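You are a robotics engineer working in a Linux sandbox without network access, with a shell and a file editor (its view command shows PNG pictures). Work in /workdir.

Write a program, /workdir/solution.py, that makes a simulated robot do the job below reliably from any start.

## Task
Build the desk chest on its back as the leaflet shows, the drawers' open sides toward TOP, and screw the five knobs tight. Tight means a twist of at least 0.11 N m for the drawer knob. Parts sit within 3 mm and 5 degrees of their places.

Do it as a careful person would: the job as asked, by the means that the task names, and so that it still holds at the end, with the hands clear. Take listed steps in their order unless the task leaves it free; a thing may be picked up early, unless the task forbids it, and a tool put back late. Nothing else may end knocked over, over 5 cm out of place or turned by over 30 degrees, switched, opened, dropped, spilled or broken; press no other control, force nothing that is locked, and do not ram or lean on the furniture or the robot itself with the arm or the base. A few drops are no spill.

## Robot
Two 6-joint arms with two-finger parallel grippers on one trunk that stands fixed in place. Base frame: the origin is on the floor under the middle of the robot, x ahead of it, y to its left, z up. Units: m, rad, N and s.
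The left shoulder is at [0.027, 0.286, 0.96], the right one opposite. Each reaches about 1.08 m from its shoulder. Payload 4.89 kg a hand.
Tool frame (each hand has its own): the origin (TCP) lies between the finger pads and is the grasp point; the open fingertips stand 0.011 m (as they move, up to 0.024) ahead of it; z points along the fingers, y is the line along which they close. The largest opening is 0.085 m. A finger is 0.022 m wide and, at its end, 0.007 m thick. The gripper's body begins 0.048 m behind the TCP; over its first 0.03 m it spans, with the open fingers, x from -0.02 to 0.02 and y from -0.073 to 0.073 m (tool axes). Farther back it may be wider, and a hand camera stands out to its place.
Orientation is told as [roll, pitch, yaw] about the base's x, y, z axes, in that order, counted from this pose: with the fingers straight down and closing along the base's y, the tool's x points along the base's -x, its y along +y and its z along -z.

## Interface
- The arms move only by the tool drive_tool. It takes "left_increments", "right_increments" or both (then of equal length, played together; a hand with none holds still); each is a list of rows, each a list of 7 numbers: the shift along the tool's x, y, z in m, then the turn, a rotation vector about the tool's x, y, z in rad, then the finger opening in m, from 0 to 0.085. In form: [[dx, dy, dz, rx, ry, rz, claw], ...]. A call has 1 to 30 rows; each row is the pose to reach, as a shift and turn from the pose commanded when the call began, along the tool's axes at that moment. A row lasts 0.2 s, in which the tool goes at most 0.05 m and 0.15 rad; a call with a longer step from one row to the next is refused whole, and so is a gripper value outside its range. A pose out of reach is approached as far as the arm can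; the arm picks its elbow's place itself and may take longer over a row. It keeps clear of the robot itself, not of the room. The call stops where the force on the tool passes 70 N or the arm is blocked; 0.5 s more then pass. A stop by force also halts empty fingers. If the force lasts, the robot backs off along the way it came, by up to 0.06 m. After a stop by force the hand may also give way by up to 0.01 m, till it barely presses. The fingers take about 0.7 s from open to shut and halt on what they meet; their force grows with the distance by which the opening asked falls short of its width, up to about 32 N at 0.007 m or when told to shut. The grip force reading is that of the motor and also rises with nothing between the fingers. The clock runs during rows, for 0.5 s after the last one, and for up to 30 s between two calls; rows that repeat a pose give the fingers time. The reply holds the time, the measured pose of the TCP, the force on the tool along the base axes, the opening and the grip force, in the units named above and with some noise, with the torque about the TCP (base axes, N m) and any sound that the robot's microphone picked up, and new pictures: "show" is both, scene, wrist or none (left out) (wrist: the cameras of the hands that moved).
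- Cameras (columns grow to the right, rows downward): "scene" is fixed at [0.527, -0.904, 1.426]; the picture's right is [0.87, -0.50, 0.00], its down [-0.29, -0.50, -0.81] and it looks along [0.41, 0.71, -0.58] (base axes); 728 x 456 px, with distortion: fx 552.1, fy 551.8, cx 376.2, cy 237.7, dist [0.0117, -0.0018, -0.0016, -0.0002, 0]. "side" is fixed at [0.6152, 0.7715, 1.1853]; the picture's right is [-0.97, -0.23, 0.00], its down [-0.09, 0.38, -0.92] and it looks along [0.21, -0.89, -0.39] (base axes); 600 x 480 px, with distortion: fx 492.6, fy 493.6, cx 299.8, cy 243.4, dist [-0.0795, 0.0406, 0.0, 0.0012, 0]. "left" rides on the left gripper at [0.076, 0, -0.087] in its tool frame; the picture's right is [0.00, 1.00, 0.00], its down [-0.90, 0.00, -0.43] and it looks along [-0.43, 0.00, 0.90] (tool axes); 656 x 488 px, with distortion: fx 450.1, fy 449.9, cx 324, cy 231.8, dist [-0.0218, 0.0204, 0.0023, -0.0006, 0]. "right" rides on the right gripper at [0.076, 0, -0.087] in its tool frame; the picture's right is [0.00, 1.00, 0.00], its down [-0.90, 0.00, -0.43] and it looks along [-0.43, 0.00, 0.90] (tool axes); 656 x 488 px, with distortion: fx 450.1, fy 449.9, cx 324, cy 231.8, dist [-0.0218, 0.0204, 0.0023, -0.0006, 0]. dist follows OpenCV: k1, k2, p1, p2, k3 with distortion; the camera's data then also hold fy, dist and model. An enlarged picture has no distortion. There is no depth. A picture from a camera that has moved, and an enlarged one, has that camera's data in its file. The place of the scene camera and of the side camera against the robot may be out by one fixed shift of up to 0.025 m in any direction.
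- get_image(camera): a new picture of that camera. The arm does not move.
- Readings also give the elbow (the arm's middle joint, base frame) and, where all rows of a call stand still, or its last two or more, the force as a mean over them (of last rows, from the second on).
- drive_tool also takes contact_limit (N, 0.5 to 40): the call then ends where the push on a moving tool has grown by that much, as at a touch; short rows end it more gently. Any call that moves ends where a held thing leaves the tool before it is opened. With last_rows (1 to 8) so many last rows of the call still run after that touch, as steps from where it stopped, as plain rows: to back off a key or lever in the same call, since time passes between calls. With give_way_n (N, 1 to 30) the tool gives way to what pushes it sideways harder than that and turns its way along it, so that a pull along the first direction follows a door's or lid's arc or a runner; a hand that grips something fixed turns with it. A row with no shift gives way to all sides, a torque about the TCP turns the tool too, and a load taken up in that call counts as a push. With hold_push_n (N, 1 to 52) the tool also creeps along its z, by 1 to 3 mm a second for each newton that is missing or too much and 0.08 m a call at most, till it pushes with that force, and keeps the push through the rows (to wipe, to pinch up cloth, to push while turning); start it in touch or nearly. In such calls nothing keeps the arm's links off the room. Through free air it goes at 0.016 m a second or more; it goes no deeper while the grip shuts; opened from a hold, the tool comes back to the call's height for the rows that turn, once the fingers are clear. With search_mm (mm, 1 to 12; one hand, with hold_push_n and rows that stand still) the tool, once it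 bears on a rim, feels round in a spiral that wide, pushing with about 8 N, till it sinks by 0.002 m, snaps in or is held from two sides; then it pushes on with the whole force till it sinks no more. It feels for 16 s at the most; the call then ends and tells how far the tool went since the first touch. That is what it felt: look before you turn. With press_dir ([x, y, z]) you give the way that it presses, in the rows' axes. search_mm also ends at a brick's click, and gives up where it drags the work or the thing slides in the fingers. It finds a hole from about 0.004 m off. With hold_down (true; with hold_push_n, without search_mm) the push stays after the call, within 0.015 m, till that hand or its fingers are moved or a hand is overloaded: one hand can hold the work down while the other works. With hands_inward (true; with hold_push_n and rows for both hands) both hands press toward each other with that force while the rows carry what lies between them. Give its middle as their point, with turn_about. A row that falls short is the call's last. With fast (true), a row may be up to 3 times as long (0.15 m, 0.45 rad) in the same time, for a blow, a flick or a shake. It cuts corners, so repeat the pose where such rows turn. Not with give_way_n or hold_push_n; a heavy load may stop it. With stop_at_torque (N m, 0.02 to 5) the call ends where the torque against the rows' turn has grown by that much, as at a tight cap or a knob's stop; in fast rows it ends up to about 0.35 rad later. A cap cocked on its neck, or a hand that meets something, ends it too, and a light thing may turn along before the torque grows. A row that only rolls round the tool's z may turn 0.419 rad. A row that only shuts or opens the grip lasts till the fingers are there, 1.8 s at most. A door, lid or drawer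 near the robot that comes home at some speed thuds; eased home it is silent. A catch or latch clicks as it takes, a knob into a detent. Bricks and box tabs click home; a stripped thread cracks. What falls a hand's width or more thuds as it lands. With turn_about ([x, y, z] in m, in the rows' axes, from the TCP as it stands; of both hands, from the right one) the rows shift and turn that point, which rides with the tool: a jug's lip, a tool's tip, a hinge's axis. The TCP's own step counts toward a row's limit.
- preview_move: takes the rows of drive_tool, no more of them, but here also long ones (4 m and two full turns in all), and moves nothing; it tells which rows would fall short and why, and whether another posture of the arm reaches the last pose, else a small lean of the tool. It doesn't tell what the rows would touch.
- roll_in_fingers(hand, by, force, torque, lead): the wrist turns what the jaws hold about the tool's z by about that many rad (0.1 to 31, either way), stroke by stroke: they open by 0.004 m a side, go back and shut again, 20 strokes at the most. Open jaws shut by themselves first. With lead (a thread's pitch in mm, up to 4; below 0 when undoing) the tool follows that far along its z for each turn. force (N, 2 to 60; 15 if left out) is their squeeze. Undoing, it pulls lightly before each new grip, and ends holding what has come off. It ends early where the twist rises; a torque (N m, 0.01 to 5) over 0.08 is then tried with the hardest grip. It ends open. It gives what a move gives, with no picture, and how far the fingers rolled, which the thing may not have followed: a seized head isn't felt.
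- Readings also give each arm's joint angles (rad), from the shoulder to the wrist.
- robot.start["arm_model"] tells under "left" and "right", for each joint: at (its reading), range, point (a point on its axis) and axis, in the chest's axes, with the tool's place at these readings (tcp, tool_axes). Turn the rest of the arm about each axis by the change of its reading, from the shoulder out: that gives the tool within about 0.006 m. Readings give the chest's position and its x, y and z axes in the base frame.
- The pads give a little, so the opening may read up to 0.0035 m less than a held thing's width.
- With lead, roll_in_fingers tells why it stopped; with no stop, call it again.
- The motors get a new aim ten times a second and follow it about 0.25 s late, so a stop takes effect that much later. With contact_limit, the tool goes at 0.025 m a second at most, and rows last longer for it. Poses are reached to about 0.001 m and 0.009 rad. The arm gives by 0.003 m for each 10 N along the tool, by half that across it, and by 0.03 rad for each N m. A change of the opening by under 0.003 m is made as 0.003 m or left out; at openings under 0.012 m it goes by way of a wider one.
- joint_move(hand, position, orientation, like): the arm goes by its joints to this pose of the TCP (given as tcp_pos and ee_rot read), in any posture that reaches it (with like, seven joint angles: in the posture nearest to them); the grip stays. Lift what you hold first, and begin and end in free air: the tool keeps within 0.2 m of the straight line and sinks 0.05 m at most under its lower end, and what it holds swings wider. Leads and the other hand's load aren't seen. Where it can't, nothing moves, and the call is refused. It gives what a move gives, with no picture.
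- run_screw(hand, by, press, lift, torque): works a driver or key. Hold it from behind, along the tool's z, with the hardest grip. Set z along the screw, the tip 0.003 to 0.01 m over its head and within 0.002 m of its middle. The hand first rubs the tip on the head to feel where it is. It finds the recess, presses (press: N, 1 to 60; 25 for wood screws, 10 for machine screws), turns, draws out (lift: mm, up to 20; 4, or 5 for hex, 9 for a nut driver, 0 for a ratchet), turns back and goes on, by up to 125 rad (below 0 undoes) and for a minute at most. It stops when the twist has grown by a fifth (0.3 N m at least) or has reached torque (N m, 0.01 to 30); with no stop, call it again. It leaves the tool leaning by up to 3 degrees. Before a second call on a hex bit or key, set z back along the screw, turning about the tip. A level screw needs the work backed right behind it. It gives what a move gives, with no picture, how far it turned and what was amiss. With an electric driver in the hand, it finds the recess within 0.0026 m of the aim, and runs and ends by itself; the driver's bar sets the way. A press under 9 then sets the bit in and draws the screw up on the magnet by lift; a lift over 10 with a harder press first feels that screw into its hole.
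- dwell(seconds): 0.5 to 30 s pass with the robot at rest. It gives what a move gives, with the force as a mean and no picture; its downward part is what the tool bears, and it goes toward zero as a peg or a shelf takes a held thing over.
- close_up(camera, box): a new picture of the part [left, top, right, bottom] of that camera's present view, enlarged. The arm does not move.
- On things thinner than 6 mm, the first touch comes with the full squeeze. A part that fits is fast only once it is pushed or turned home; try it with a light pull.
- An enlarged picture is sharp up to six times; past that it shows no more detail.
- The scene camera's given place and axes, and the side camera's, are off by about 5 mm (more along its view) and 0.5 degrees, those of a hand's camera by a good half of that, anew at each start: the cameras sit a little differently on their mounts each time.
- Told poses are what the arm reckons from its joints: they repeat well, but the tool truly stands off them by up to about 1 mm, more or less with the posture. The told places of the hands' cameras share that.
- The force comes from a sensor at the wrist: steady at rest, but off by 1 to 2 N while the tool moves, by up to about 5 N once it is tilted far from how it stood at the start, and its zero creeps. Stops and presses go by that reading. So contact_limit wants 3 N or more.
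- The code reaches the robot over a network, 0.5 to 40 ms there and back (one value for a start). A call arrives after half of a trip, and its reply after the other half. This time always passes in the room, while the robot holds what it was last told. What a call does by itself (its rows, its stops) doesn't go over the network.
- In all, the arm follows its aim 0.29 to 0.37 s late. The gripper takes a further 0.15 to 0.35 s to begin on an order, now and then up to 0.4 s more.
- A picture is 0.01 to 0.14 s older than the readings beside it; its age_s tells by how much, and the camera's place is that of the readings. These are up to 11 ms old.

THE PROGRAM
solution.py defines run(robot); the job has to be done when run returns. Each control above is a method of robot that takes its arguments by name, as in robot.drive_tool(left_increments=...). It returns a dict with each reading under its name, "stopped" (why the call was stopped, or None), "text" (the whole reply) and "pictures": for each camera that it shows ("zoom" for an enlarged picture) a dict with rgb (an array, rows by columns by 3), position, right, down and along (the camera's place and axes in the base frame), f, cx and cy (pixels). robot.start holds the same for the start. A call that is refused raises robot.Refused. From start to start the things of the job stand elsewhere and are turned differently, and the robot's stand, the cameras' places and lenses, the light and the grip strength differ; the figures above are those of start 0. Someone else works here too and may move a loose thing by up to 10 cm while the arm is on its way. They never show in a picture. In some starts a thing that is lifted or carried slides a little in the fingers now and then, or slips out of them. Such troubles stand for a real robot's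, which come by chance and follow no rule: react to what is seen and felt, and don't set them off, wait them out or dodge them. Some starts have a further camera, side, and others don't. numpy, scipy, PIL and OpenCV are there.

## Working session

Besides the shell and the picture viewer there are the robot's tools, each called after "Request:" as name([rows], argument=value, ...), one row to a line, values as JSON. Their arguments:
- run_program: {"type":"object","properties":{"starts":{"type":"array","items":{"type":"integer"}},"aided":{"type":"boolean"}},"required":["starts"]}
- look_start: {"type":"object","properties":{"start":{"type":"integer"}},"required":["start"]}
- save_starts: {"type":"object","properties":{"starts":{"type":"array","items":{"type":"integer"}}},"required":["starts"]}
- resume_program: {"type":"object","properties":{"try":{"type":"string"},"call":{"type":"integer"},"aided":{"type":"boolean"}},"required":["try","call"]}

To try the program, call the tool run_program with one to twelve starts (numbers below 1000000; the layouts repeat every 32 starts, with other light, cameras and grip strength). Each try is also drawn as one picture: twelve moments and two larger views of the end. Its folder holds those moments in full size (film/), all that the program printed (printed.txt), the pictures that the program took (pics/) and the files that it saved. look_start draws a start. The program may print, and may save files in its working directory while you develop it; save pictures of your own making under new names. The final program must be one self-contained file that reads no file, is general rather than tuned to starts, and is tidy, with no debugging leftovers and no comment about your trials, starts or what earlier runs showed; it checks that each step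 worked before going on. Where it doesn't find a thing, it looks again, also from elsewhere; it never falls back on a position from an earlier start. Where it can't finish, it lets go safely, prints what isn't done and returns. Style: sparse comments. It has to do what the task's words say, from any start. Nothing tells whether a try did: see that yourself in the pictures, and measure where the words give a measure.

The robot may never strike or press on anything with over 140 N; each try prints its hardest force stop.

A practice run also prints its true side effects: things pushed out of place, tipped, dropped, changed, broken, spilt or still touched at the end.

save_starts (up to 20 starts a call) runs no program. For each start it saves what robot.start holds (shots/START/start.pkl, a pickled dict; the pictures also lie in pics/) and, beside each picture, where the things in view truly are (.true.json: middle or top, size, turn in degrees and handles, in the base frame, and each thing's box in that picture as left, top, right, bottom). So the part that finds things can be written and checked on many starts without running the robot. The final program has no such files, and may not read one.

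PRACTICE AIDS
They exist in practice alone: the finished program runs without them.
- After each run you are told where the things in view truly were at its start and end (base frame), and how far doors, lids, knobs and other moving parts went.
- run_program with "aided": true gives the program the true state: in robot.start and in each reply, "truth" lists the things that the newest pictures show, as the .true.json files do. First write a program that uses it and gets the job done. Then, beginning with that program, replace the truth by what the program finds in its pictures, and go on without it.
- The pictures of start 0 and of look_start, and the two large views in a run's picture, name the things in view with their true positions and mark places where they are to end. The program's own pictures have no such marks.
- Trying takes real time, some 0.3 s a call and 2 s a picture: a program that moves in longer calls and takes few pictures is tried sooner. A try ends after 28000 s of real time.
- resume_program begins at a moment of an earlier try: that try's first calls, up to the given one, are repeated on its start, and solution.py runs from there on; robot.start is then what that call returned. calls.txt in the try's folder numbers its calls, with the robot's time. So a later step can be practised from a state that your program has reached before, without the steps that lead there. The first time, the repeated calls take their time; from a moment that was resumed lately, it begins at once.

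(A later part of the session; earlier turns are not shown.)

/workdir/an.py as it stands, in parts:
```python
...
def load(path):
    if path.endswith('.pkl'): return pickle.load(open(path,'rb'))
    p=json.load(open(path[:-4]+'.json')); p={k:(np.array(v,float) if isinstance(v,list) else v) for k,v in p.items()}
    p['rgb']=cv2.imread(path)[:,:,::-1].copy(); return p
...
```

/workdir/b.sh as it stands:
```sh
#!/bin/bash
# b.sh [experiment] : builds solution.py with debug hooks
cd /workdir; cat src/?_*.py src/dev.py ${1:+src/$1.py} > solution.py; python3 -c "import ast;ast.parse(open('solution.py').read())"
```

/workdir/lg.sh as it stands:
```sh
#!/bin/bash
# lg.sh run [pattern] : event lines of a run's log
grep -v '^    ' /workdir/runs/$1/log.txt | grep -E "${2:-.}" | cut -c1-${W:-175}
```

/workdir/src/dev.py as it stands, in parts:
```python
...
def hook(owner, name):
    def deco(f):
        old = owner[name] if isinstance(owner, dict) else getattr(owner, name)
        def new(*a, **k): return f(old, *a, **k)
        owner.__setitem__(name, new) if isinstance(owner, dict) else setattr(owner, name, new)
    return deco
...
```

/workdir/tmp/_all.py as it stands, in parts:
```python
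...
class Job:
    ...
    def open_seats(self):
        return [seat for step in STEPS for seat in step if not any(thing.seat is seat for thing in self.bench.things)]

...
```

```bash
cd /workdir && for f in runs/02[3-9]*/log.txt runs/03*/log.txt; do grep -n "left the tool\|left the t" $f | while IFS=: read n rest; do echo "== $f"; sed -n "$((n-2)),$((n))p" $f | cut -c1-75; done; done 2>/dev/null | head -70; ls runs | tr '\n' ' '
```

```text
== runs/023_start12/log.txt
  120 l t190 1 [0.1108 0.3207 0.0883] [ 1.57  0.3  -0.  ] e [-0.2  0.6 -0.7
  121 l t192 4 [0.1106 0.3205 0.1066] [ 1.57  0.3  -0.  ] e [-0.4  0.5 -0.4
  122 l t193 5 [0.0505 0.32   0.1869] [ 1.57  0.3  -0.  ] e [ -0.5   0.  -1
== runs/023_start12/log.txt
  File "solution.py", line 332, in drive
    raise Trouble(f"the {self.name} arm stopped: {self.reply['stopped']}")
<run_path>.Trouble: the left arm stopped: stopped in row 5 (left hand): the
== runs/023_start6/log.txt
  391 l t636 1 [-0.1511  0.0535  0.0321] [-0.52  0.   -0.  ] e [ 0.5  0.3 -
  392 l t638 5 [-0.1512  0.0536  0.0515] [-0.52  0.   -0.  ] e [ 0.4  0.4 -
  393 l t639 28 [-0.147   0.0533  0.2001] [-0.45  0.    0.  ] e [ -172.    
== runs/023_start6/log.txt
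  File "solution.py", line 332, in drive
    raise Trouble(f"the {self.name} arm stopped: {self.reply['stopped']}")
<run_path>.Trouble: the left arm stopped: stopped in row 5 (left hand): the
== runs/023_start7/log.txt
  332 r t572 1 [ 0.1891 -0.3921  0.0916] [ 0.32 -0.5   0.  ] e [ 0.1  0.6  
  333 r t573 5 [ 0.1895 -0.3925  0.1111] [ 0.32 -0.5   0.  ] e [ 0.5  0.2 -
  334 r t579 35 [-0.1208 -0.4738  0.2003] [-2.31 -0.5   0.  ] e [ 69.6  26.
== runs/023_start7/log.txt
  File "solution.py", line 332, in drive
    raise Trouble(f"the {self.name} arm stopped: {self.reply['stopped']}")
<run_path>.Trouble: the right arm stopped: stopped in row 27 (right hand): 
== runs/023_start8/log.txt
  171 l t289 4 [-0.0639  0.2576  0.1133] [ 0.  -0.2  0. ] e [ 0.1 -0.4 -0.7
  172 l t290 3 [-0.0638  0.258   0.199 ] [ 0.  -0.2  0. ] e [ 0.2 -0.  -1. 
  173 l t292 6 [-0.0425  0.0844  0.2005] [ 0.   -0.2   0.01] e [-5.7 43.9 -
== runs/023_start8/log.txt
  File "solution.py", line 332, in drive
    raise Trouble(f"the {self.name} arm stopped: {self.reply['stopped']}")
<run_path>.Trouble: the left arm stopped: stopped in row 5 (left hand): the
== runs/024_start12/log.txt
  53 l t73 4 [-0.1292  0.3654  0.1071] [ 0.  -0.5 -0. ] e [ 0.3  0.4  0.1 -
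  54 l t74 4 [-0.1295  0.3654  0.1998] [ 0.  -0.5 -0. ] e [-0.   0.4 -0.2 -
  55 l t77 16 [-0.0196 -0.1227  0.1834] [ 0.  -0.5 -0. ] e [ 0.1  0.8 73.3 
== runs/024_start12/log.txt
  File "solution.py", line 332, in drive
    raise Trouble(f"the {self.name} arm stopped: {self.reply['stopped']}")
<run_path>.Trouble: the left arm stopped: stopped in row 14 (left hand): th
== runs/025_start12/log.txt
  27 l t243 6 [0.0297 0.3551 0.0381] [-1.56  0.    0.02] e [  0.1  -0.    7
  29 l t244 1 [0.0297 0.3547 0.039 ] [-1.56  0.    0.02] e [  0.1  -0.4   8
  30 l t247 7 [0.0293 0.3552 0.0547] [-1.56 -0.    0.  ] e [-0.3  0.1  3.7 
== runs/026_start39/log.txt
  201 l t329 4 [-0.1587  0.2951  0.1055] [-0.  -0.3 -0. ] e [ 0.3  0.1 -0.5
  202 l t330 4 [-0.1591  0.2952  0.1998] [-0.  -0.3 -0. ] e [-0.1  0.2 -0.2
  203 l t332 10 [-0.0658  0.23    0.1999] [-0.  -0.3  0. ] e [-152.8  106.5
== runs/026_start39/log.txt
  202 l t330 4 [-0.1591  0.2952  0.1998] [-0.  -0.3 -0. ] e [-0.1  0.2 -0.2
  203 l t332 10 [-0.0658  0.23    0.1999] [-0.  -0.3  0. ] e [-152.8  106.5
T the left arm stopped: stopped in row 5 (left hand): the held thing left t
== runs/026_start47/log.txt
  324 r t527 1 [-0.1834 -0.1093  0.0889] [ 2.43 -0.    0.  ] e [-0.4 -0.2  
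  325 r t529 5 [-0.1834 -0.1094  0.1084] [2.43 0.   0.  ] e [-0.4 -0.2 -0.1
  326 r t530 5 [-0.1569 -0.104   0.2074] [2.43 0.   0.  ] e [-22.3  -4.7  -
== runs/026_start47/log.txt
  325 r t529 5 [-0.1834 -0.1094  0.1084] [2.43 0.   0.  ] e [-0.4 -0.2 -0.1
  326 r t530 5 [-0.1569 -0.104   0.2074] [2.43 0.   0.  ] e [-22.3  -4.7  -
T the right arm stopped: stopped in row 5 (right hand): the held thing left
002_start1 003_start0 004_start0 005_start1 006_start1 006_start9 007_start1 008_start1 009_start1 010_start1 011_start1 012_start1 013_start1 014_start1 015_start0 015_start14 015_start2 015_start5 015_start7 015_start9 016_start0 017_start14 017_start2 017_start7 017_start9 018_start0 019_start0 020_start0 021_start0 022_start0 023_start1 023_start12 023_start13 023_start2 023_start3 023_start5 023_start6 023_start7 023_start8 023_start9 024_start12 024_start8 025_start12 026_start33 026_start34 026_start35 026_start37 026_start38 026_start39 026_start41 026_start42 026_start43 026_start45 026_start46 026_start47 027_start1 028_start1 029_start0 029_start1 030_start0 030_start1 031_start1 032_start1 033_start1 034_start1 035_start0 035_start1 035_start6 035_start9 
```

```bash
cd /workdir && cat > src/x2.py <<'E'
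@hook(Job, 'advance')
def _(old, self):
    if len(self.open_seats()) < 20: raise RuntimeError('enough')
    return old(self)
E
./b.sh x2
```

```text
(no output)
```

Request:
run_program(starts=[33], aided=true)

```text
start 33: the program ran to its end; ended at 167 s after 91 calls; force stops 0; side effects: none; picture: runs/036_start33/film.png
truly, at the start (base frame, m): chest side middle [0.74, 0.32, 0.789], turned 90.0 degrees; chest side middle [0.739, 0.265, 0.789], turned -90.0 degrees; chest top middle [0.91, 0.22, 0.787], turned -90.0 degrees; chest shelf middle [0.96, 0.22, 0.787], turned -90.0 degrees; chest floor middle [0.86, 0.22, 0.787], turned -90.0 degrees; drawer divider middle [0.785, 0.21, 0.786], turned -90.0 degrees; drawer divider middle [0.785, 0.158, 0.786], turned -90.0 degrees; drawer divider middle [0.785, 0.106, 0.786], turned -90.0 degrees; chest foot middle [0.69, 0.195, 0.787], turned -90.0 degrees; chest foot middle [0.69, 0.125, 0.787], turned -90.0 degrees; small drawer middle [0.693, -0.071, 0.787], turned 165.0 degrees; small drawer middle [0.651, -0.452, 0.787], turned -63.0 degrees; small drawer middle [0.858, -0.516, 0.787], turned 99.0 degrees; wide drawer middle [0.92, -0.416, 0.787], turned 11.0 degrees; wide drawer middle [1.018, -0.566, 0.787], turned 165.0 degrees; drawer knob middle [0.71, -0.202, 0.751], turned -125.0 degrees
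truly, at the end (base frame, m): chest side middle [0.74, 0.32, 0.789], turned 90.0 degrees; chest side middle [0.849, -0.224, 0.79], turned -90.0 degrees; chest top middle [0.91, 0.22, 0.787], turned -90.0 degrees; chest shelf middle [0.96, 0.22, 0.787], turned -90.0 degrees; chest floor middle [0.86, 0.22, 0.787], turned -90.0 degrees; drawer divider middle [0.785, 0.21, 0.786], turned -90.0 degrees; drawer divider middle [0.785, 0.158, 0.786], turned -90.0 degrees; drawer divider middle [0.785, 0.106, 0.786], turned -90.0 degrees; chest foot middle [0.69, 0.195, 0.787], turned -90.0 degrees; chest foot middle [0.69, 0.125, 0.787], turned -90.0 degrees; small drawer middle [0.693, -0.071, 0.787], turned 165.0 degrees; small drawer middle [0.651, -0.452, 0.787], turned -63.0 degrees; small drawer middle [0.858, -0.516, 0.787], turned 99.0 degrees; wide drawer middle [0.92, -0.416, 0.787], turned 11.0 degrees; wide drawer middle [1.018, -0.566, 0.787], turned 165.0 degrees; drawer knob middle [0.71, -0.202, 0.751], turned -125.0 degrees
CRASH RuntimeError('enough')
```

```bash
cd /workdir && echo "DROP['most'] = 10" > src/x3.py && ./b.sh x3
```

```text
(no output)
```

Request:
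run_program(starts=[33,34,35,36,37,39,40,42,43,44,45,46], aided=true)

```text
start 33: the program ran to its end; ended at 2257 s after 1052 calls; force stops 0; side effects: none; picture: runs/037_start33/film.png
truly, at the start (base frame, m): chest side middle [0.74, 0.32, 0.789], turned 90.0 degrees; chest side middle [0.739, 0.265, 0.789], turned -90.0 degrees; chest top middle [0.91, 0.22, 0.787], turned -90.0 degrees; chest shelf middle [0.96, 0.22, 0.787], turned -90.0 degrees; chest floor middle [0.86, 0.22, 0.787], turned -90.0 degrees; drawer divider middle [0.785, 0.21, 0.786], turned -90.0 degrees; drawer divider middle [0.785, 0.158, 0.786], turned -90.0 degrees; drawer divider middle [0.785, 0.106, 0.786], turned -90.0 degrees; chest foot middle [0.69, 0.195, 0.787], turned -90.0 degrees; chest foot middle [0.69, 0.125, 0.787], turned -90.0 degrees; small drawer middle [0.693, -0.071, 0.787], turned 165.0 degrees; small drawer middle [0.651, -0.452, 0.787], turned -63.0 degrees; small drawer middle [0.858, -0.516, 0.787], turned 99.0 degrees; wide drawer middle [0.92, -0.416, 0.787], turned 11.0 degrees; wide drawer middle [1.018, -0.566, 0.787], turned 165.0 degrees; drawer knob middle [0.71, -0.202, 0.751], turned -125.0 degrees
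truly, at the end (base frame, m): chest side middle [0.85, 0.024, 0.79], turned 90.0 degrees; chest side middle [0.848, -0.224, 0.79], turned -90.0 degrees; chest top middle [0.781, -0.099, 0.792], turned -90.0 degrees; chest shelf middle [0.845, -0.1, 0.792], turned -90.0 degrees; chest floor middle [0.908, -0.101, 0.792], turned -90.0 degrees; drawer divider middle [0.876, -0.1, 0.792], turned -91.0 degrees; drawer divider middle [0.813, -0.059, 0.792], turned -91.0 degrees; drawer divider middle [0.813, -0.14, 0.792], turned -91.0 degrees; chest foot middle [0.937, 0.023, 0.792], turned -90.0 degrees; chest foot middle [0.935, -0.224, 0.792], turned -91.0 degrees; small drawer middle [0.814, -0.019, 0.797], turned -91.0 degrees; small drawer middle [0.813, -0.099, 0.797], turned -92.0 degrees; small drawer middle [0.813, -0.18, 0.797], turned -92.0 degrees; wide drawer middle [0.876, -0.161, 0.797], turned -91.0 degrees; wide drawer middle [0.877, -0.04, 0.797], turned -91.0 degrees; drawer knob middle [0.877, -0.04, 0.847], turned -106.0 degrees
Trouble: a small drawer slipped out of the fingers
The chest is built and its knobs are tight.

start 34: the program ran to its end; ended at 1932 s after 936 calls; force stops 0; side effects: none; picture: runs/037_start34/film.png
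truly, at the start (base frame, m): chest side middle [0.74, 0.37, 0.789], turned 90.0 degrees; chest side middle [0.739, 0.315, 0.789], turned -90.0 degrees; chest top middle [0.91, 0.27, 0.787], turned -90.0 degrees; chest shelf middle [0.96, 0.27, 0.787], turned -90.0 degrees; chest floor middle [0.86, 0.27, 0.787], turned -90.0 degrees; drawer divider middle [0.785, 0.26, 0.786], turned -90.0 degrees; drawer divider middle [0.785, 0.208, 0.786], turned -90.0 degrees; drawer divider middle [0.785, 0.156, 0.786], turned -90.0 degrees; chest foot middle [0.69, 0.245, 0.787], turned -90.0 degrees; chest foot middle [0.69, 0.175, 0.787], turned -90.0 degrees; small drawer middle [1.027, -0.236, 0.787], turned -10.0 degrees; small drawer middle [1.047, -0.357, 0.787], turned 55.0 degrees; small drawer middle [0.718, -0.328, 0.787], turned -80.0 degrees; wide drawer middle [0.996, -0.524, 0.787], turned 45.0 degrees; wide drawer middle [0.877, -0.308, 0.787], turned -97.0 degrees; drawer knob middle [0.64, -0.094, 0.751], turned -127.0 degrees
truly, at the end (base frame, m): chest side middle [0.85, 0.073, 0.79], turned 90.0 degrees; chest side middle [0.848, -0.174, 0.79], turned -90.0 degrees; chest top middle [0.781, -0.05, 0.792], turned -90.0 degrees; chest shelf middle [0.845, -0.051, 0.792], turned -90.0 degrees; chest floor middle [0.908, -0.051, 0.792], turned -90.0 degrees; drawer divider middle [0.877, -0.051, 0.792], turned -90.0 degrees; drawer divider middle [0.814, -0.01, 0.792], turned -91.0 degrees; drawer divider middle [0.813, -0.091, 0.792], turned -91.0 degrees; chest foot middle [0.937, 0.073, 0.792], turned -90.0 degrees; chest foot middle [0.935, -0.175, 0.792], turned -91.0 degrees; small drawer middle [0.813, -0.05, 0.797], turned -92.0 degrees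; small drawer middle [0.813, -0.131, 0.797], turned -92.0 degrees; small drawer middle [0.814, 0.03, 0.797], turned -91.0 degrees; wide drawer middle [0.876, -0.111, 0.797], turned -91.0 degrees; wide drawer middle [0.877, 0.01, 0.797], turned -91.0 degrees; drawer knob middle [0.876, -0.111, 0.847], turned -129.0 degrees
Trouble: a small drawer is no longer where it was
solution.py:2045: RuntimeWarning: invalid value encountered in arccos
  def desc(g): return '%s w%.0f tip%s tilt%.2f' % (g.arm.name[0], g.width * 1000, np.round(carry(g.hold, (0, 0, fingertip(g.width))) * 1000).astype(int), np.arccos(-g.tool[2, 2]))
The chest is built and its knobs are tight.

start 35: the program ran to its end; ended at 1980 s after 922 calls; force stops 0; side effects: none; picture: runs/037_start35/film.png
truly, at the start (base frame, m): chest side middle [0.74, 0.37, 0.789], turned 90.0 degrees; chest side middle [0.739, 0.315, 0.789], turned -90.0 degrees; chest top middle [0.91, 0.27, 0.787], turned -90.0 degrees; chest shelf middle [0.96, 0.27, 0.787], turned -90.0 degrees; chest floor middle [0.86, 0.27, 0.787], turned -90.0 degrees; drawer divider middle [0.785, 0.26, 0.786], turned -90.0 degrees; drawer divider middle [0.785, 0.208, 0.786], turned -90.0 degrees; drawer divider middle [0.785, 0.156, 0.786], turned -90.0 degrees; chest foot middle [0.69, 0.245, 0.787], turned -90.0 degrees; chest foot middle [0.69, 0.175, 0.787], turned -90.0 degrees; small drawer middle [1.055, -0.276, 0.787], turned -30.0 degrees; small drawer middle [0.683, -0.185, 0.787], turned -32.0 degrees; small drawer middle [0.746, -0.351, 0.787], turned 91.0 degrees; wide drawer middle [0.891, -0.299, 0.787], turned -16.0 degrees; wide drawer middle [0.778, -0.437, 0.787], turned -172.0 degrees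; drawer knob middle [0.768, -0.238, 0.751], turned -70.0 degrees
truly, at the end (base frame, m): chest side middle [0.85, 0.074, 0.79], turned 90.0 degrees; chest side middle [0.848, -0.173, 0.79], turned -90.0 degrees; chest top middle [0.781, -0.049, 0.792], turned -90.0 degrees; chest shelf middle [0.845, -0.05, 0.792], turned -90.0 degrees; chest floor middle [0.908, -0.05, 0.792], turned -90.0 degrees; drawer divider middle [0.877, -0.05, 0.792], turned -90.0 degrees; drawer divider middle [0.813, -0.009, 0.792], turned -91.0 degrees; drawer divider middle [0.813, -0.09, 0.792], turned -91.0 degrees; chest foot middle [0.937, 0.073, 0.792], turned -91.0 degrees; chest foot middle [0.935, -0.174, 0.792], turned -91.0 degrees; small drawer middle [0.813, -0.05, 0.797], turned -92.0 degrees; small drawer middle [0.814, 0.031, 0.797], turned -91.0 degrees; small drawer middle [0.813, -0.13, 0.797], turned -92.0 degrees; wide drawer middle [0.876, -0.11, 0.797], turned -91.0 degrees; wide drawer middle [0.877, 0.011, 0.797], turned -91.0 degrees; drawer knob middle [0.876, -0.11, 0.847], turned -74.0 degrees
The chest is built and its knobs are tight.

start 36: the program ran to its end; ended at 2195 s after 1096 calls; force stops 0; side effects: none; picture: runs/037_start36/film.png
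truly, at the start (base frame, m): chest side middle [0.79, 0.32, 0.789], turned 90.0 degrees; chest side middle [0.789, 0.265, 0.789], turned -90.0 degrees; chest top middle [0.96, 0.22, 0.787], turned -90.0 degrees; chest shelf middle [1.01, 0.22, 0.787], turned -90.0 degrees; chest floor middle [0.91, 0.22, 0.787], turned -90.0 degrees; drawer divider middle [0.835, 0.21, 0.786], turned -90.0 degrees; drawer divider middle [0.835, 0.158, 0.786], turned -90.0 degrees; drawer divider middle [0.835, 0.106, 0.786], turned -90.0 degrees; chest foot middle [0.74, 0.195, 0.787], turned -90.0 degrees; chest foot middle [0.74, 0.125, 0.787], turned -90.0 degrees; small drawer middle [0.737, -0.28, 0.787], turned -163.0 degrees; small drawer middle [0.719, -0.545, 0.787], turned -21.0 degrees; small drawer middle [0.905, -0.402, 0.787], turned 88.0 degrees; wide drawer middle [1.131, -0.428, 0.787], turned 27.0 degrees; wide drawer middle [0.887, -0.576, 0.787], turned -61.0 degrees; drawer knob middle [0.915, -0.313, 0.751], turned -33.0 degrees
truly, at the end (base frame, m): chest side middle [0.899, 0.023, 0.79], turned 90.0 degrees; chest side middle [0.898, -0.224, 0.79], turned -90.0 degrees; chest top middle [0.831, -0.101, 0.792], turned -90.0 degrees; chest shelf middle [0.895, -0.101, 0.792], turned -90.0 degrees; chest floor middle [0.957, -0.101, 0.792], turned -90.0 degrees; drawer divider middle [0.926, -0.101, 0.792], turned -90.0 degrees; drawer divider middle [0.862, -0.061, 0.792], turned -90.0 degrees; drawer divider middle [0.863, -0.141, 0.792], turned -91.0 degrees; chest foot middle [0.986, 0.023, 0.792], turned -90.0 degrees; chest foot middle [0.986, -0.224, 0.792], turned -90.0 degrees; small drawer middle [0.863, -0.02, 0.797], turned -91.0 degrees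; small drawer middle [0.863, -0.182, 0.797], turned -92.0 degrees; small drawer middle [0.862, -0.101, 0.797], turned -91.0 degrees; wide drawer middle [0.926, -0.04, 0.797], turned 89.0 degrees; wide drawer middle [0.926, -0.161, 0.797], turned -91.0 degrees; drawer knob middle [0.926, -0.161, 0.847], turned -14.0 degrees
Trouble: the right arm has no way to [-0.075 -0.336  0.116]
Trouble: the right arm has no way to [-0.075 -0.325  0.109]
Trouble: a small drawer slipped out of the fingers
The chest is built and its knobs are tight.

start 37: the program ran to its end; ended at 2263 s after 1049 calls; force stops 0; side effects: none; picture: runs/037_start37/film.png
truly, at the start (base frame, m): chest side middle [0.79, 0.37, 0.789], turned 90.0 degrees; chest side middle [0.789, 0.315, 0.789], turned -90.0 degrees; chest top middle [0.96, 0.27, 0.787], turned -90.0 degrees; chest shelf middle [1.01, 0.27, 0.787], turned -90.0 degrees; chest floor middle [0.91, 0.27, 0.787], turned -90.0 degrees; drawer divider middle [0.835, 0.26, 0.786], turned -90.0 degrees; drawer divider middle [0.835, 0.208, 0.786], turned -90.0 degrees; drawer divider middle [0.835, 0.156, 0.786], turned -90.0 degrees; chest foot middle [0.74, 0.245, 0.787], turned -90.0 degrees; chest foot middle [0.74, 0.175, 0.787], turned -90.0 degrees; small drawer middle [0.787, -0.391, 0.787], turned -109.0 degrees; small drawer middle [0.886, -0.292, 0.787], turned 127.0 degrees; small drawer middle [0.721, -0.239, 0.787], turned 94.0 degrees; wide drawer middle [1.062, -0.293, 0.787], turned -96.0 degrees; wide drawer middle [1.127, -0.492, 0.787], turned -180.0 degrees; drawer knob middle [0.714, -0.547, 0.751], turned 76.0 degrees
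truly, at the end (base frame, m): chest side middle [0.899, 0.073, 0.79], turned 90.0 degrees; chest side middle [0.898, -0.174, 0.79], turned -90.0 degrees; chest top middle [0.831, -0.05, 0.792], turned -90.0 degrees; chest shelf middle [0.895, -0.051, 0.792], turned -90.0 degrees; chest floor middle [0.957, -0.051, 0.792], turned -90.0 degrees; drawer divider middle [0.926, -0.051, 0.792], turned -91.0 degrees; drawer divider middle [0.863, -0.01, 0.792], turned -91.0 degrees; drawer divider middle [0.863, -0.091, 0.792], turned -91.0 degrees; chest foot middle [0.986, 0.073, 0.792], turned -90.0 degrees; chest foot middle [0.985, -0.174, 0.792], turned -89.0 degrees; small drawer middle [0.863, -0.131, 0.797], turned -92.0 degrees; small drawer middle [0.863, 0.03, 0.797], turned -91.0 degrees; small drawer middle [0.863, -0.051, 0.797], turned -91.0 degrees; wide drawer middle [0.926, -0.111, 0.797], turned -91.0 degrees; wide drawer middle [0.926, 0.01, 0.797], turned -91.0 degrees; drawer knob middle [0.863, -0.131, 0.847], turned 120.0 degrees
The chest is built and its knobs are tight.

start 39: the program ran to its end; ended at 2223 s after 1053 calls; force stops 0; side effects: none; picture: runs/037_start39/film.png
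truly, at the start (base frame, m): chest side middle [0.74, 0.37, 0.789], turned 90.0 degrees; chest side middle [0.739, 0.315, 0.789], turned -90.0 degrees; chest top middle [0.91, 0.27, 0.787], turned -90.0 degrees; chest shelf middle [0.96, 0.27, 0.787], turned -90.0 degrees; chest floor middle [0.86, 0.27, 0.787], turned -90.0 degrees; drawer divider middle [0.785, 0.26, 0.786], turned -90.0 degrees; drawer divider middle [0.785, 0.208, 0.786], turned -90.0 degrees; drawer divider middle [0.785, 0.156, 0.786], turned -90.0 degrees; chest foot middle [0.69, 0.245, 0.787], turned -90.0 degrees; chest foot middle [0.69, 0.175, 0.787], turned -90.0 degrees; small drawer middle [1.019, -0.145, 0.787], turned -86.0 degrees; small drawer middle [0.742, -0.41, 0.787], turned -163.0 degrees; small drawer middle [0.83, -0.512, 0.787], turned -73.0 degrees; wide drawer middle [0.912, -0.29, 0.787], turned 156.0 degrees; wide drawer middle [1.039, -0.443, 0.787], turned 18.0 degrees; drawer knob middle [0.684, -0.001, 0.751], turned -88.0 degrees
truly, at the end (base frame, m): chest side middle [0.851, 0.073, 0.79], turned 90.0 degrees; chest side middle [0.848, -0.174, 0.79], turned -90.0 degrees; chest top middle [0.782, -0.05, 0.792], turned -91.0 degrees; chest shelf middle [0.845, -0.051, 0.792], turned -91.0 degrees; chest floor middle [0.908, -0.051, 0.792], turned -91.0 degrees; drawer divider middle [0.877, -0.05, 0.792], turned -90.0 degrees; drawer divider middle [0.814, -0.01, 0.792], turned -90.0 degrees; drawer divider middle [0.813, -0.091, 0.792], turned -91.0 degrees; chest foot middle [0.938, 0.072, 0.792], turned -91.0 degrees; chest foot middle [0.935, -0.175, 0.792], turned -91.0 degrees; small drawer middle [0.814, 0.031, 0.797], turned -92.0 degrees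; small drawer middle [0.813, -0.05, 0.797], turned -91.0 degrees; small drawer middle [0.813, -0.131, 0.797], turned -92.0 degrees; wide drawer middle [0.877, 0.01, 0.797], turned -91.0 degrees; wide drawer middle [0.876, -0.111, 0.797], turned -91.0 degrees; drawer knob middle [0.877, 0.01, 0.847], turned -93.0 degrees
The chest is built and its knobs are tight.

start 40: the program ran to its end; ended at 2819 s after 1423 calls; force stops 0; side effects: none; picture: runs/037_start40/film.png
truly, at the start (base frame, m): chest side middle [0.739, 0.32, 0.789], turned 90.0 degrees; chest side middle [0.739, 0.265, 0.789], turned -90.0 degrees; chest top middle [0.91, 0.22, 0.787], turned -90.0 degrees; chest shelf middle [0.96, 0.22, 0.787], turned -90.0 degrees; chest floor middle [0.86, 0.22, 0.787], turned -90.0 degrees; drawer divider middle [0.785, 0.21, 0.786], turned -90.0 degrees; drawer divider middle [0.785, 0.158, 0.786], turned -90.0 degrees; drawer divider middle [0.785, 0.106, 0.786], turned -90.0 degrees; chest foot middle [0.69, 0.195, 0.787], turned -90.0 degrees; chest foot middle [0.69, 0.125, 0.787], turned -90.0 degrees; small drawer middle [1.013, -0.58, 0.787], turned -56.0 degrees; small drawer middle [0.692, -0.423, 0.787], turned 25.0 degrees; small drawer middle [0.801, -0.639, 0.787], turned -92.0 degrees; wide drawer middle [0.996, -0.308, 0.787], turned -177.0 degrees; wide drawer middle [1.12, -0.371, 0.787], turned -57.0 degrees; drawer knob middle [0.931, -0.366, 0.751], turned -86.0 degrees
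truly, at the end (base frame, m): chest side middle [0.851, 0.024, 0.79], turned 89.0 degrees; chest side middle [0.848, -0.224, 0.79], turned -91.0 degrees; chest top middle [0.782, -0.099, 0.792], turned -91.0 degrees; chest shelf middle [0.845, -0.1, 0.792], turned -91.0 degrees; chest floor middle [0.908, -0.1, 0.792], turned -91.0 degrees; drawer divider middle [0.876, -0.1, 0.792], turned -91.0 degrees; drawer divider middle [0.814, -0.059, 0.792], turned -90.0 degrees; drawer divider middle [0.812, -0.14, 0.792], turned -91.0 degrees; chest foot middle [0.938, 0.023, 0.792], turned -91.0 degrees; chest foot middle [0.935, -0.224, 0.792], turned -90.0 degrees; small drawer middle [0.812, -0.181, 0.797], turned -92.0 degrees; small drawer middle [0.814, -0.018, 0.797], turned -91.0 degrees; small drawer middle [0.813, -0.099, 0.797], turned -92.0 degrees; wide drawer middle [0.877, -0.039, 0.797], turned -91.0 degrees; wide drawer middle [0.876, -0.16, 0.797], turned -91.0 degrees; drawer knob middle [0.876, -0.16, 0.847], turned -63.0 degrees
Trouble: a small drawer is no longer where it was
Trouble: a knob slipped out of the fingers
Trouble: a knob slipped out of the fingers
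Trouble: the fingers did not get hold of a knob
Trouble: a knob does not get tight
Trouble: the stud for the knob 5 is not to be seen
solution.py:2045: RuntimeWarning: invalid value encountered in arccos
  def desc(g): return '%s w%.0f tip%s tilt%.2f' % (g.arm.name[0], g.width * 1000, np.round(carry(g.hold, (0, 0, fingertip(g.width))) * 1000).astype(int), np.arccos(-g.tool[2, 2]))
Trouble: the stud for the knob 5 is not to be seen
Trouble: the stud for the knob 5 is not to be seen
Trouble: the stud for the knob 5 is not to be seen
Trouble: the stud for the knob 5 is not to be seen
CRASH RuntimeError('too many troubles')

start 42: the program ran to its end; ended at 2211 s after 1094 calls; force stops 0; side effects: none; picture: runs/037_start42/film.png
truly, at the start (base frame, m): chest side middle [0.739, 0.37, 0.789], turned 90.0 degrees; chest side middle [0.739, 0.315, 0.789], turned -90.0 degrees; chest top middle [0.91, 0.27, 0.787], turned -90.0 degrees; chest shelf middle [0.96, 0.27, 0.787], turned -90.0 degrees; chest floor middle [0.86, 0.27, 0.787], turned -90.0 degrees; drawer divider middle [0.785, 0.26, 0.786], turned -90.0 degrees; drawer divider middle [0.785, 0.208, 0.786], turned -90.0 degrees; drawer divider middle [0.785, 0.156, 0.786], turned -90.0 degrees; chest foot middle [0.69, 0.245, 0.787], turned -90.0 degrees; chest foot middle [0.69, 0.175, 0.787], turned -90.0 degrees; small drawer middle [0.805, -0.406, 0.787], turned 118.0 degrees; small drawer middle [0.919, -0.316, 0.787], turned -31.0 degrees; small drawer middle [1.049, -0.332, 0.787], turned -158.0 degrees; wide drawer middle [1.025, -0.205, 0.787], turned 72.0 degrees; wide drawer middle [0.906, -0.493, 0.787], turned -75.0 degrees; drawer knob middle [0.677, -0.015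, 0.751], turned 53.0 degrees
truly, at the end (base frame, m): chest side middle [0.851, 0.074, 0.79], turned 89.0 degrees; chest side middle [0.848, -0.174, 0.79], turned -91.0 degrees; chest top middle [0.782, -0.05, 0.792], turned -91.0 degrees; chest shelf middle [0.845, -0.05, 0.792], turned -91.0 degrees; chest floor middle [0.908, -0.05, 0.792], turned -91.0 degrees; drawer divider middle [0.877, -0.05, 0.792], turned -91.0 degrees; drawer divider middle [0.814, -0.009, 0.792], turned -91.0 degrees; drawer divider middle [0.813, -0.09, 0.792], turned -91.0 degrees; chest foot middle [0.937, 0.073, 0.792], turned -90.0 degrees; chest foot middle [0.935, -0.174, 0.792], turned -91.0 degrees; small drawer middle [0.812, -0.131, 0.797], turned -92.0 degrees; small drawer middle [0.814, 0.031, 0.797], turned -92.0 degrees; small drawer middle [0.813, -0.05, 0.797], turned -92.0 degrees; wide drawer middle [0.877, 0.011, 0.797], turned -91.0 degrees; wide drawer middle [0.876, -0.111, 0.797], turned -91.0 degrees; drawer knob middle [0.876, -0.111, 0.847], turned 46.0 degrees
Trouble: a small drawer slipped out of the fingers
solution.py:2045: RuntimeWarning: invalid value encountered in arccos
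  def desc(g): return '%s w%.0f tip%s tilt%.2f' % (g.arm.name[0], g.width * 1000, np.round(carry(g.hold, (0, 0, fingertip(g.width))) * 1000).astype(int), np.arccos(-g.tool[2, 2]))
The chest is built and its knobs are tight.

start 43: the program ran to its end; ended at 1939 s after 892 calls; force stops 0; side effects: none; picture: runs/037_start43/film.png
truly, at the start (base frame, m): chest side middle [0.74, 0.32, 0.789], turned 90.0 degrees; chest side middle [0.739, 0.265, 0.789], turned -90.0 degrees; chest top middle [0.91, 0.22, 0.787], turned -90.0 degrees; chest shelf middle [0.96, 0.22, 0.787], turned -90.0 degrees; chest floor middle [0.86, 0.22, 0.787], turned -90.0 degrees; drawer divider middle [0.785, 0.21, 0.786], turned -90.0 degrees; drawer divider middle [0.785, 0.158, 0.786], turned -90.0 degrees; drawer divider middle [0.785, 0.106, 0.786], turned -90.0 degrees; chest foot middle [0.69, 0.195, 0.787], turned -90.0 degrees; chest foot middle [0.69, 0.125, 0.787], turned -90.0 degrees; small drawer middle [0.866, -0.475, 0.787], turned -158.0 degrees; small drawer middle [1.037, -0.408, 0.787], turned 23.0 degrees; small drawer middle [0.671, -0.452, 0.787], turned -38.0 degrees; wide drawer middle [0.84, -0.36, 0.787], turned -83.0 degrees; wide drawer middle [0.869, -0.645, 0.787], turned 100.0 degrees; drawer knob middle [0.708, -0.31, 0.751], turned 82.0 degrees
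truly, at the end (base frame, m): chest side middle [0.85, 0.023, 0.79], turned 90.0 degrees; chest side middle [0.848, -0.224, 0.79], turned -90.0 degrees; chest top middle [0.781, -0.1, 0.792], turned -90.0 degrees; chest shelf middle [0.845, -0.101, 0.792], turned -90.0 degrees; chest floor middle [0.908, -0.101, 0.792], turned -90.0 degrees; drawer divider middle [0.876, -0.101, 0.792], turned -90.0 degrees; drawer divider middle [0.813, -0.06, 0.792], turned -90.0 degrees; drawer divider middle [0.813, -0.141, 0.792], turned -91.0 degrees; chest foot middle [0.936, 0.023, 0.792], turned -90.0 degrees; chest foot middle [0.936, -0.225, 0.792], turned -90.0 degrees; small drawer middle [0.813, -0.019, 0.797], turned -91.0 degrees; small drawer middle [0.813, -0.101, 0.797], turned -91.0 degrees; small drawer middle [0.812, -0.181, 0.797], turned -92.0 degrees; wide drawer middle [0.876, -0.041, 0.797], turned -91.0 degrees; wide drawer middle [0.876, -0.162, 0.797], turned -91.0 degrees; drawer knob middle [0.813, -0.019, 0.847], turned 108.0 degrees
The chest is built and its knobs are tight.

start 44: the program ran to its end; ended at 1944 s after 925 calls; force stops 0; side effects: none; picture: runs/037_start44/film.png
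truly, at the start (base frame, m): chest side middle [0.74, 0.37, 0.789], turned 90.0 degrees; chest side middle [0.739, 0.315, 0.789], turned -90.0 degrees; chest top middle [0.91, 0.27, 0.787], turned -90.0 degrees; chest shelf middle [0.96, 0.27, 0.787], turned -90.0 degrees; chest floor middle [0.86, 0.27, 0.787], turned -90.0 degrees; drawer divider middle [0.785, 0.26, 0.786], turned -90.0 degrees; drawer divider middle [0.785, 0.208, 0.786], turned -90.0 degrees; drawer divider middle [0.785, 0.156, 0.786], turned -90.0 degrees; chest foot middle [0.69, 0.245, 0.787], turned -90.0 degrees; chest foot middle [0.69, 0.175, 0.787], turned -90.0 degrees; small drawer middle [0.682, -0.163, 0.787], turned 160.0 degrees; small drawer middle [0.859, -0.322, 0.787], turned -25.0 degrees; small drawer middle [0.826, -0.481, 0.787], turned 55.0 degrees; wide drawer middle [1.0, -0.278, 0.787], turned 91.0 degrees; wide drawer middle [1.01, -0.452, 0.787], turned -129.0 degrees; drawer knob middle [0.696, -0.09, 0.751], turned -8.0 degrees
truly, at the end (base frame, m): chest side middle [0.849, 0.073, 0.79], turned 90.0 degrees; chest side middle [0.848, -0.174, 0.79], turned -90.0 degrees; chest top middle [0.781, -0.051, 0.792], turned -90.0 degrees; chest shelf middle [0.845, -0.051, 0.792], turned -90.0 degrees; chest floor middle [0.907, -0.051, 0.792], turned -90.0 degrees; drawer divider middle [0.876, -0.051, 0.792], turned -90.0 degrees; drawer divider middle [0.813, -0.01, 0.792], turned -91.0 degrees; drawer divider middle [0.813, -0.091, 0.792], turned -91.0 degrees; chest foot middle [0.935, 0.073, 0.792], turned -90.0 degrees; chest foot middle [0.935, -0.174, 0.792], turned -90.0 degrees; small drawer middle [0.813, 0.03, 0.797], turned -91.0 degrees; small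 drawer middle [0.813, -0.051, 0.797], turned -91.0 degrees; small drawer middle [0.813, -0.132, 0.797], turned -92.0 degrees; wide drawer middle [0.876, 0.01, 0.797], turned -91.0 degrees; wide drawer middle [0.876, -0.112, 0.797], turned -91.0 degrees; drawer knob middle [0.876, 0.01, 0.847], turned -7.0 degrees
Trouble: a small drawer is no longer where it was
The chest is built and its knobs are tight.

start 45: the program ran to its end; ended at 1916 s after 943 calls; force stops 0; side effects: none; picture: runs/037_start45/film.png
truly, at the start (base frame, m): chest side middle [0.739, 0.37, 0.789], turned 90.0 degrees; chest side middle [0.739, 0.315, 0.789], turned -90.0 degrees; chest top middle [0.91, 0.27, 0.787], turned -90.0 degrees; chest shelf middle [0.96, 0.27, 0.787], turned -90.0 degrees; chest floor middle [0.86, 0.27, 0.787], turned -90.0 degrees; drawer divider middle [0.785, 0.26, 0.786], turned -90.0 degrees; drawer divider middle [0.785, 0.208, 0.786], turned -90.0 degrees; drawer divider middle [0.785, 0.156, 0.786], turned -90.0 degrees; chest foot middle [0.69, 0.245, 0.787], turned -90.0 degrees; chest foot middle [0.69, 0.175, 0.787], turned -90.0 degrees; small drawer middle [0.841, -0.379, 0.787], turned -90.0 degrees; small drawer middle [0.786, -0.588, 0.787], turned -91.0 degrees; small drawer middle [0.678, -0.441, 0.787], turned -134.0 degrees; wide drawer middle [0.995, -0.257, 0.787], turned -29.0 degrees; wide drawer middle [1.008, -0.458, 0.787], turned -93.0 degrees; drawer knob middle [0.653, -0.021, 0.751], turned 92.0 degrees
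truly, at the end (base frame, m): chest side middle [0.85, 0.073, 0.79], turned 90.0 degrees; chest side middle [0.848, -0.174, 0.79], turned -90.0 degrees; chest top middle [0.781, -0.05, 0.792], turned -90.0 degrees; chest shelf middle [0.845, -0.051, 0.792], turned -90.0 degrees; chest floor middle [0.908, -0.051, 0.792], turned -90.0 degrees; drawer divider middle [0.877, -0.051, 0.792], turned -91.0 degrees; drawer divider middle [0.814, -0.009, 0.792], turned -91.0 degrees; drawer divider middle [0.813, -0.09, 0.792], turned -91.0 degrees; chest foot middle [0.937, 0.073, 0.792], turned -90.0 degrees; chest foot middle [0.935, -0.174, 0.792], turned -90.0 degrees; small drawer middle [0.814, 0.031, 0.797], turned -91.0 degrees; small drawer middle [0.812, -0.131, 0.797], turned -92.0 degrees; small drawer middle [0.813, -0.05, 0.797], turned -92.0 degrees; wide drawer middle [0.877, 0.01, 0.797], turned -91.0 degrees; wide drawer middle [0.876, -0.111, 0.797], turned -91.0 degrees; drawer knob middle [0.876, -0.111, 0.847], turned 85.0 degrees
The chest is built and its knobs are tight.

start 46: the program ran to its end; ended at 1952 s after 935 calls; force stops 0; side effects: none; picture: runs/037_start46/film.png
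truly, at the start (base frame, m): chest side middle [0.739, 0.32, 0.789], turned 90.0 degrees; chest side middle [0.739, 0.265, 0.789], turned -90.0 degrees; chest top middle [0.91, 0.22, 0.787], turned -90.0 degrees; chest shelf middle [0.96, 0.22, 0.787], turned -90.0 degrees; chest floor middle [0.86, 0.22, 0.787], turned -90.0 degrees; drawer divider middle [0.785, 0.21, 0.786], turned -90.0 degrees; drawer divider middle [0.785, 0.158, 0.786], turned -90.0 degrees; drawer divider middle [0.785, 0.106, 0.786], turned -90.0 degrees; chest foot middle [0.69, 0.195, 0.787], turned -90.0 degrees; chest foot middle [0.69, 0.125, 0.787], turned -90.0 degrees; small drawer middle [1.012, -0.107, 0.787], turned 29.0 degrees; small drawer middle [0.724, -0.577, 0.787], turned -86.0 degrees; small drawer middle [0.932, -0.651, 0.787], turned -126.0 degrees; wide drawer middle [0.953, -0.366, 0.787], turned -64.0 degrees; wide drawer middle [0.999, -0.504, 0.787], turned -111.0 degrees; drawer knob middle [0.687, -0.177, 0.751], turned -21.0 degrees
truly, at the end (base frame, m): chest side middle [0.85, 0.024, 0.79], turned 90.0 degrees; chest side middle [0.848, -0.223, 0.79], turned -90.0 degrees; chest top middle [0.781, -0.098, 0.792], turned -90.0 degrees; chest shelf middle [0.845, -0.099, 0.792], turned -90.0 degrees; chest floor middle [0.908, -0.099, 0.792], turned -90.0 degrees; drawer divider middle [0.876, -0.099, 0.792], turned -90.0 degrees; drawer divider middle [0.814, -0.058, 0.792], turned -91.0 degrees; drawer divider middle [0.813, -0.139, 0.792], turned -91.0 degrees; chest foot middle [0.937, 0.024, 0.792], turned -90.0 degrees; chest foot middle [0.935, -0.224, 0.792], turned -90.0 degrees; small drawer middle [0.813, -0.098, 0.797], turned -92.0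 degrees; small drawer middle [0.814, -0.018, 0.797], turned -91.0 degrees; small drawer middle [0.813, -0.179, 0.797], turned -92.0 degrees; wide drawer middle [0.876, -0.16, 0.797], turned -91.0 degrees; wide drawer middle [0.877, -0.038, 0.797], turned -91.0 degrees; drawer knob middle [0.877, -0.038, 0.847], turned -14.0 degrees
Trouble: a wide drawer is no longer where it was
The chest is built and its knobs are tight.
```

```bash
cd /workdir && cat > tmp/t1.py <<'E'
import pickle,glob,sys,numpy as np
for run in sys.argv[1:]:
    last=None
    for f in sorted(glob.glob(f'runs/{run}/*_home_*.pkl')+glob.glob(f'runs/{run}/*_stud_*.pkl')):
        d=pickle.load(open(f,'rb')); T=d['truth']
        s=sorted([(t['centre'][1],t['centre'][0],t['yaw']) for t in T if t['name'] in('chest side','chest foot') and abs(t['centre'][1]-d['station'][1,3])<0.13],key=lambda p:(p[1]>0.9 if d['station'][0,3]<0.87 else p[1]>0.95,p[0]))
        row=[round((p[1]-d['station'][0,3])*1000,1) for p in s]
        n=sum(t[2] is not None for t in d['state']['things'])
        if n!=last and len(row)>=2: print(f[-14:-4],n,row); last=n
print(T[0]); print([t['name'] for t in T])
E
python3 tmp/t1.py 037_start42; cat start0/pics/000_scene.true.json 2>/dev/null | head -c 600; ls start0/pics runs/037_start42 | grep -v -E "^[0-9]{3}_(cal|sur|study|take|held|home|stud|rev|close|seton)|state_"
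```

```text
040_home_l 2 [np.float64(-0.3), np.float64(-0.3)]
049_home_l 3 [np.float64(-0.3), np.float64(-0.3)]
058_home_l 4 [np.float64(-0.3), np.float64(-0.3)]
081_home_l 5 [np.float64(-0.3), np.float64(-0.3)]
090_home_l 6 [np.float64(-0.3), np.float64(-0.3)]
099_home_l 7 [np.float64(-0.3), np.float64(-0.3)]
108_home_l 8 [np.float64(-0.3), np.float64(-0.3)]
117_home_r 9 [np.float64(0.3), np.float64(0.3), np.float64(88.3)]
126_home_l 10 [np.float64(0.7), np.float64(-0.3), np.float64(86.7), np.float64(86.7)]
142_stud_r 11 [np.float64(0.3), np.float64(-0.7), np.float64(86.3), np.float64(86.3)]
152_stud_r 12 [np.float64(0.3), np.float64(-0.7), np.float64(86.3), np.float64(86.3)]
177_stud_r 13 [np.float64(0.3), np.float64(-0.7), np.float64(86.3), np.float64(86.3)]
187_stud_r 14 [np.float64(-0.7), np.float64(-0.7), np.float64(86.3), np.float64(86.3)]
197_stud_r 15 [np.float64(-0.7), np.float64(-0.7), np.float64(86.3), np.float64(86.3)]
207_home_l 16 [np.float64(-0.3), np.float64(0.7), np.float64(86.7), np.float64(86.7)]
217_home_r 17 [np.float64(-0.7), np.float64(0.3), np.float64(86.3), np.float64(86.3)]
227_home_r 18 [np.float64(-0.7), np.float64(0.3), np.float64(85.3), np.float64(87.3)]
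237_home_r 19 [np.float64(-1.7), np.float64(0.3), np.float64(85.3), np.float64(87.3)]
247_home_r 20 [np.float64(-1.7), np.float64(1.3), np.float64(85.3), np.float64(87.3)]
{'name': 'chest side', 'centre': [0.851, 0.074, 0.79], 'size': [0.014, 0.165, 0.09], 'yaw': 89.0, 'tilt': 180, 'foot_top_z': [0.745, 0.835]}
['chest side', 'chest side', 'chest top', 'chest shelf', 'chest floor', 'drawer divider', 'drawer divider', 'drawer divider', 'chest foot', 'chest foot', 'small drawer', 'small drawer', 'small drawer', 'wide drawer', 'wide drawer', 'drawer knob']
runs/037_start42:
calls.txt
film
film.png
log.txt
pics
printed.txt
solution.py

start0/pics:
000_left.json
000_left.png
000_right.json
000_right.png
000_scene.json
000_scene.png
000_side.json
000_side.png
```

```bash
cd /workdir && W=200 ./lg.sh 037_start36 | awk '/PLAN foot/{f=1} f' | grep -v "last look" | sed -n 8,75p
```

```text
 regard 122 True s0.64/0.66 d[-0.2 -0.1 -0.3][  0 -12   0]  truth[0 0 0] y-90.0 t0
 regard 124 True s0.62/0.63 d[-1.5 -0.2 -0.2][ 0 47  0] TAKEN truth[-1  0  0] y-90.0 t0
 check 126_home_l foot seated s0.62 vis0.32 d[-0.3 -0.1 -0.5][ 3  0 -9] truth[1 1 0] y-91.0 t0
ADVANCE call 447 open 10
 check 128_study_r small drawer ok s0.76 vis0.53 d[-0.4  0.5 -0.9][5 2 0] truth[1 1 1] y-163.0 t0
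 votes 1.000
 check 129_study_r small drawer ok s0.76 vis0.60 d[-0.1  0.1 -0.3][1 2 2] truth[1 1 1] y-163.0 t0
 votes 2.000
PLAN small drawer T[-0.1636 -0.1798  0.042 ][-0.   -0.01 -2.84]  1.83 r w70 tip[ 0 -5 26] tilt0.14 -> drawer 3
 regard 132 True s0.59/0.59 d[ 0.1  0.3 -0.6][ 0 -3  0]  truth[-2 -1  0] y-90.0 t0
 regard 134 True s0.57/0.57 d[-0.7  0.3  0.4][  0 -11   0]  truth[-1  0  0] y-90.0 t0
 stud 2 [-0.1 -0.6]
ADVANCE call 483 open 9
 check 138_study_r small drawer ok s0.67 vis0.61 d[ 0.3  0.2 -0.1][ 0 -2 -4] truth[1 1 1] y88.0 t0
 votes -1.000
 check 139_study_r small drawer ok s0.66 vis0.60 d[-0.   0.2 -0.5][0 2 4] truth[1 1 2] y88.0 t0
 votes -2.000
PLAN small drawer T[ 0.0047 -0.3017  0.0415][0.   0.   1.53]  2.22 r w50 tip[21  0 26] tilt0.26 -> drawer 4
 regard 142 True s0.63/0.63 d[-0.4  0.2  0.8][ 0 -1  0]  truth[0 0 2] y-90.0 t0
 regard 144 True s0.64/0.64 d[-0.2  0.3  0.6][-1 -7  1]  truth[ 0 -1  1] y-90.0 t0
 stud 2 [-0.6 -0.2]
ADVANCE call 516 open 8
 check 148_study_r wide drawer ok s0.67 vis0.37 d[-0.7  1.8 -1.9][ 2 -1 -1] truth[0 1 2] y27.0 t0
 votes 0
 check 149_study_r wide drawer ok s0.67 vis0.38 d[-0.1  0.1  0.1][ 1  0 -1] truth[0 1 2] y27.0 t0
 votes 0
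 check 150_study_r wide drawer ok s0.69 vis0.36 d[ 0.5 -0.4  0.9][1 2 2] truth[0 1 2] y27.0 t0
 votes 0
 check 151_study_r wide drawer ok s0.68 vis0.34 d[ 0.3 -0.2  0.3][-4  0  2] truth[1 1 1] y27.0 t0
 votes 0
PLAN wide drawer T[ 0.2307 -0.3285  0.042 ][ 0.   -0.    0.49]  7.96 r w50 tip[-44   0  34] tilt0.66 -> T[-0.075  -0.28    0.0425][0.   0.   1.57]
TROUBLE the right arm has no way to [-0.075 -0.336  0.116]
 check 158_rev_r wide drawer LOST s0.20 vis0.35 d[0. 0. 0.][0 0 0] truth[-16 -19 -17] y31.0 t0
 check 158_rev_r knob ok s0.66 vis0.59 d[-0.7  0.7 -0.8][    0     0 -2754] truth[-98   9  -1] y-33.0 t0
 check 158_rev_r knob ok s0.66 vis0.51 d[-1.2 -0.2  0.8][ 0  0 43] truth[-52  44  -1] y-33.0 t0
 check 158_rev_r knob ok s0.57 vis0.16 d[ 0.2  0.1 -0.8][    0     0 -1455] truth[1 0 0] y-33.0 t0
 search 158_rev_r wide drawer [ 0.231 -0.328  0.03 ] [0.76, 0.76, 0.76] T[ 0.2142 -0.3471  0.0422][ 0.   -0.    0.55] truth[1 1 1] y31.0 t0 2s
 search 161_close_r wide drawer [ 0.214 -0.347  0.042] [0.76, 0.76, 0.76] T[ 0.2147 -0.3473  0.0418][-0.   -0.    0.55] truth[0 1 1] y31.0 t0 2s
ADVANCE call 553 open 8
 check 163_study_r wide drawer ok s0.74 vis0.37 d[-0.2 -0.2  0.6][ 2  6 -3] truth[0 1 1] y31.0 t0
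 votes 0
 check 164_study_r wide drawer ok s0.74 vis0.36 d[-0.1 -0.1 -0.2][ 0 -1  0] truth[1 1 1] y31.0 t0
 votes 0
 check 165_study_r wide drawer ok s0.75 vis0.36 d[-0.   0.1 -0.1][ 2 -3  2] truth[1 1 1] y31.0 t0
 votes 0
 check 166_study_r wide drawer ok s0.75 vis0.35 d[ 0.   0.  -0.1][0 0 1] truth[1 1 1] y31.0 t0
 votes 0
PLAN wide drawer T[ 0.2145 -0.3475  0.042 ][0.   0.   0.55]  7.28 r w50 tip[-33   0  26] tilt0.65 -> T[-0.075  -0.28    0.0425][0.   0.   1.57]
TROUBLE the right arm has no way to [-0.075 -0.325  0.109]
 check 173_rev_r wide drawer LOST s0.27 vis0.38 d[0. 0. 0.][0 0 0] truth[ -2  -8 -17] y24.0 t0
 check 173_rev_r knob ok s0.67 vis0.56 d[ 0.1  0.3 -0.3][  0   0 880] truth[-98   9  -1] y-33.0 t0
 check 173_rev_r knob ok s0.66 vis0.53 d[ 0.3  0.1 -0.2][  0   0 107] truth[-52  44  -1] y-33.0 t0
 check 173_rev_r knob ok s0.63 vis0.26 d[-0.4  0.8 -1.1][   0    0 1548] truth[ 1 -1  1] y-33.0 t0
 search 173_rev_r wide drawer [ 0.215 -0.347  0.03 ] [0.76, 0.76, 0.76] T[ 0.2121 -0.3559  0.0421][-0.    0.    0.42] truth[1 0 1] y24.0 t0 2s
 search 176_close_r wide drawer [ 0.212 -0.356  0.042] [0.77, 0.77, 0.77] T[ 0.2123 -0.3563  0.0419][0.   0.   0.42] truth[1 1 1] y24.0 t0 1s
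ADVANCE call 590 open 8
 check 178_study_r wide drawer ok s0.76 vis0.43 d[ 0.3 -0.3 -0.4][ 0 -2  1] truth[0 1 2] y24.0 t0
 votes 0
 check 179_study_r wide drawer ok s0.76 vis0.41 d[-0.2  0.   0. ][0 0 0] truth[1 1 2] y24.0 t0
 votes 0
 check 180_study_r wide drawer ok s0.76 vis0.40 d[-0.1  0.1  0.2][-2  2  0] truth[1 1 2] y24.0 t0
 votes 0
 check 181_study_r wide drawer ok s0.76 vis0.39 d[ 0.  -0.   0.1][ 0  0 -1] truth[1 1 1] y24.0 t0
 votes 0
PLAN wide drawer T[ 0.2124 -0.3564  0.0418][-0.   -0.   -2.72]  4.06 r w50 tip[22  0 26] tilt0.91 -> drawer 1
 regard 184 True s0.55/0.57 d[-1.   0.2  0.1][0 3 0]  truth[-1  0  0] y90.0 t0
 regard 186 True s0.59/0.61 d[-1.1  0.2 -0.4][0 4 0]  truth[-1  0  0] y90.0 t0
 stud 2 [0.6 0. ]
```

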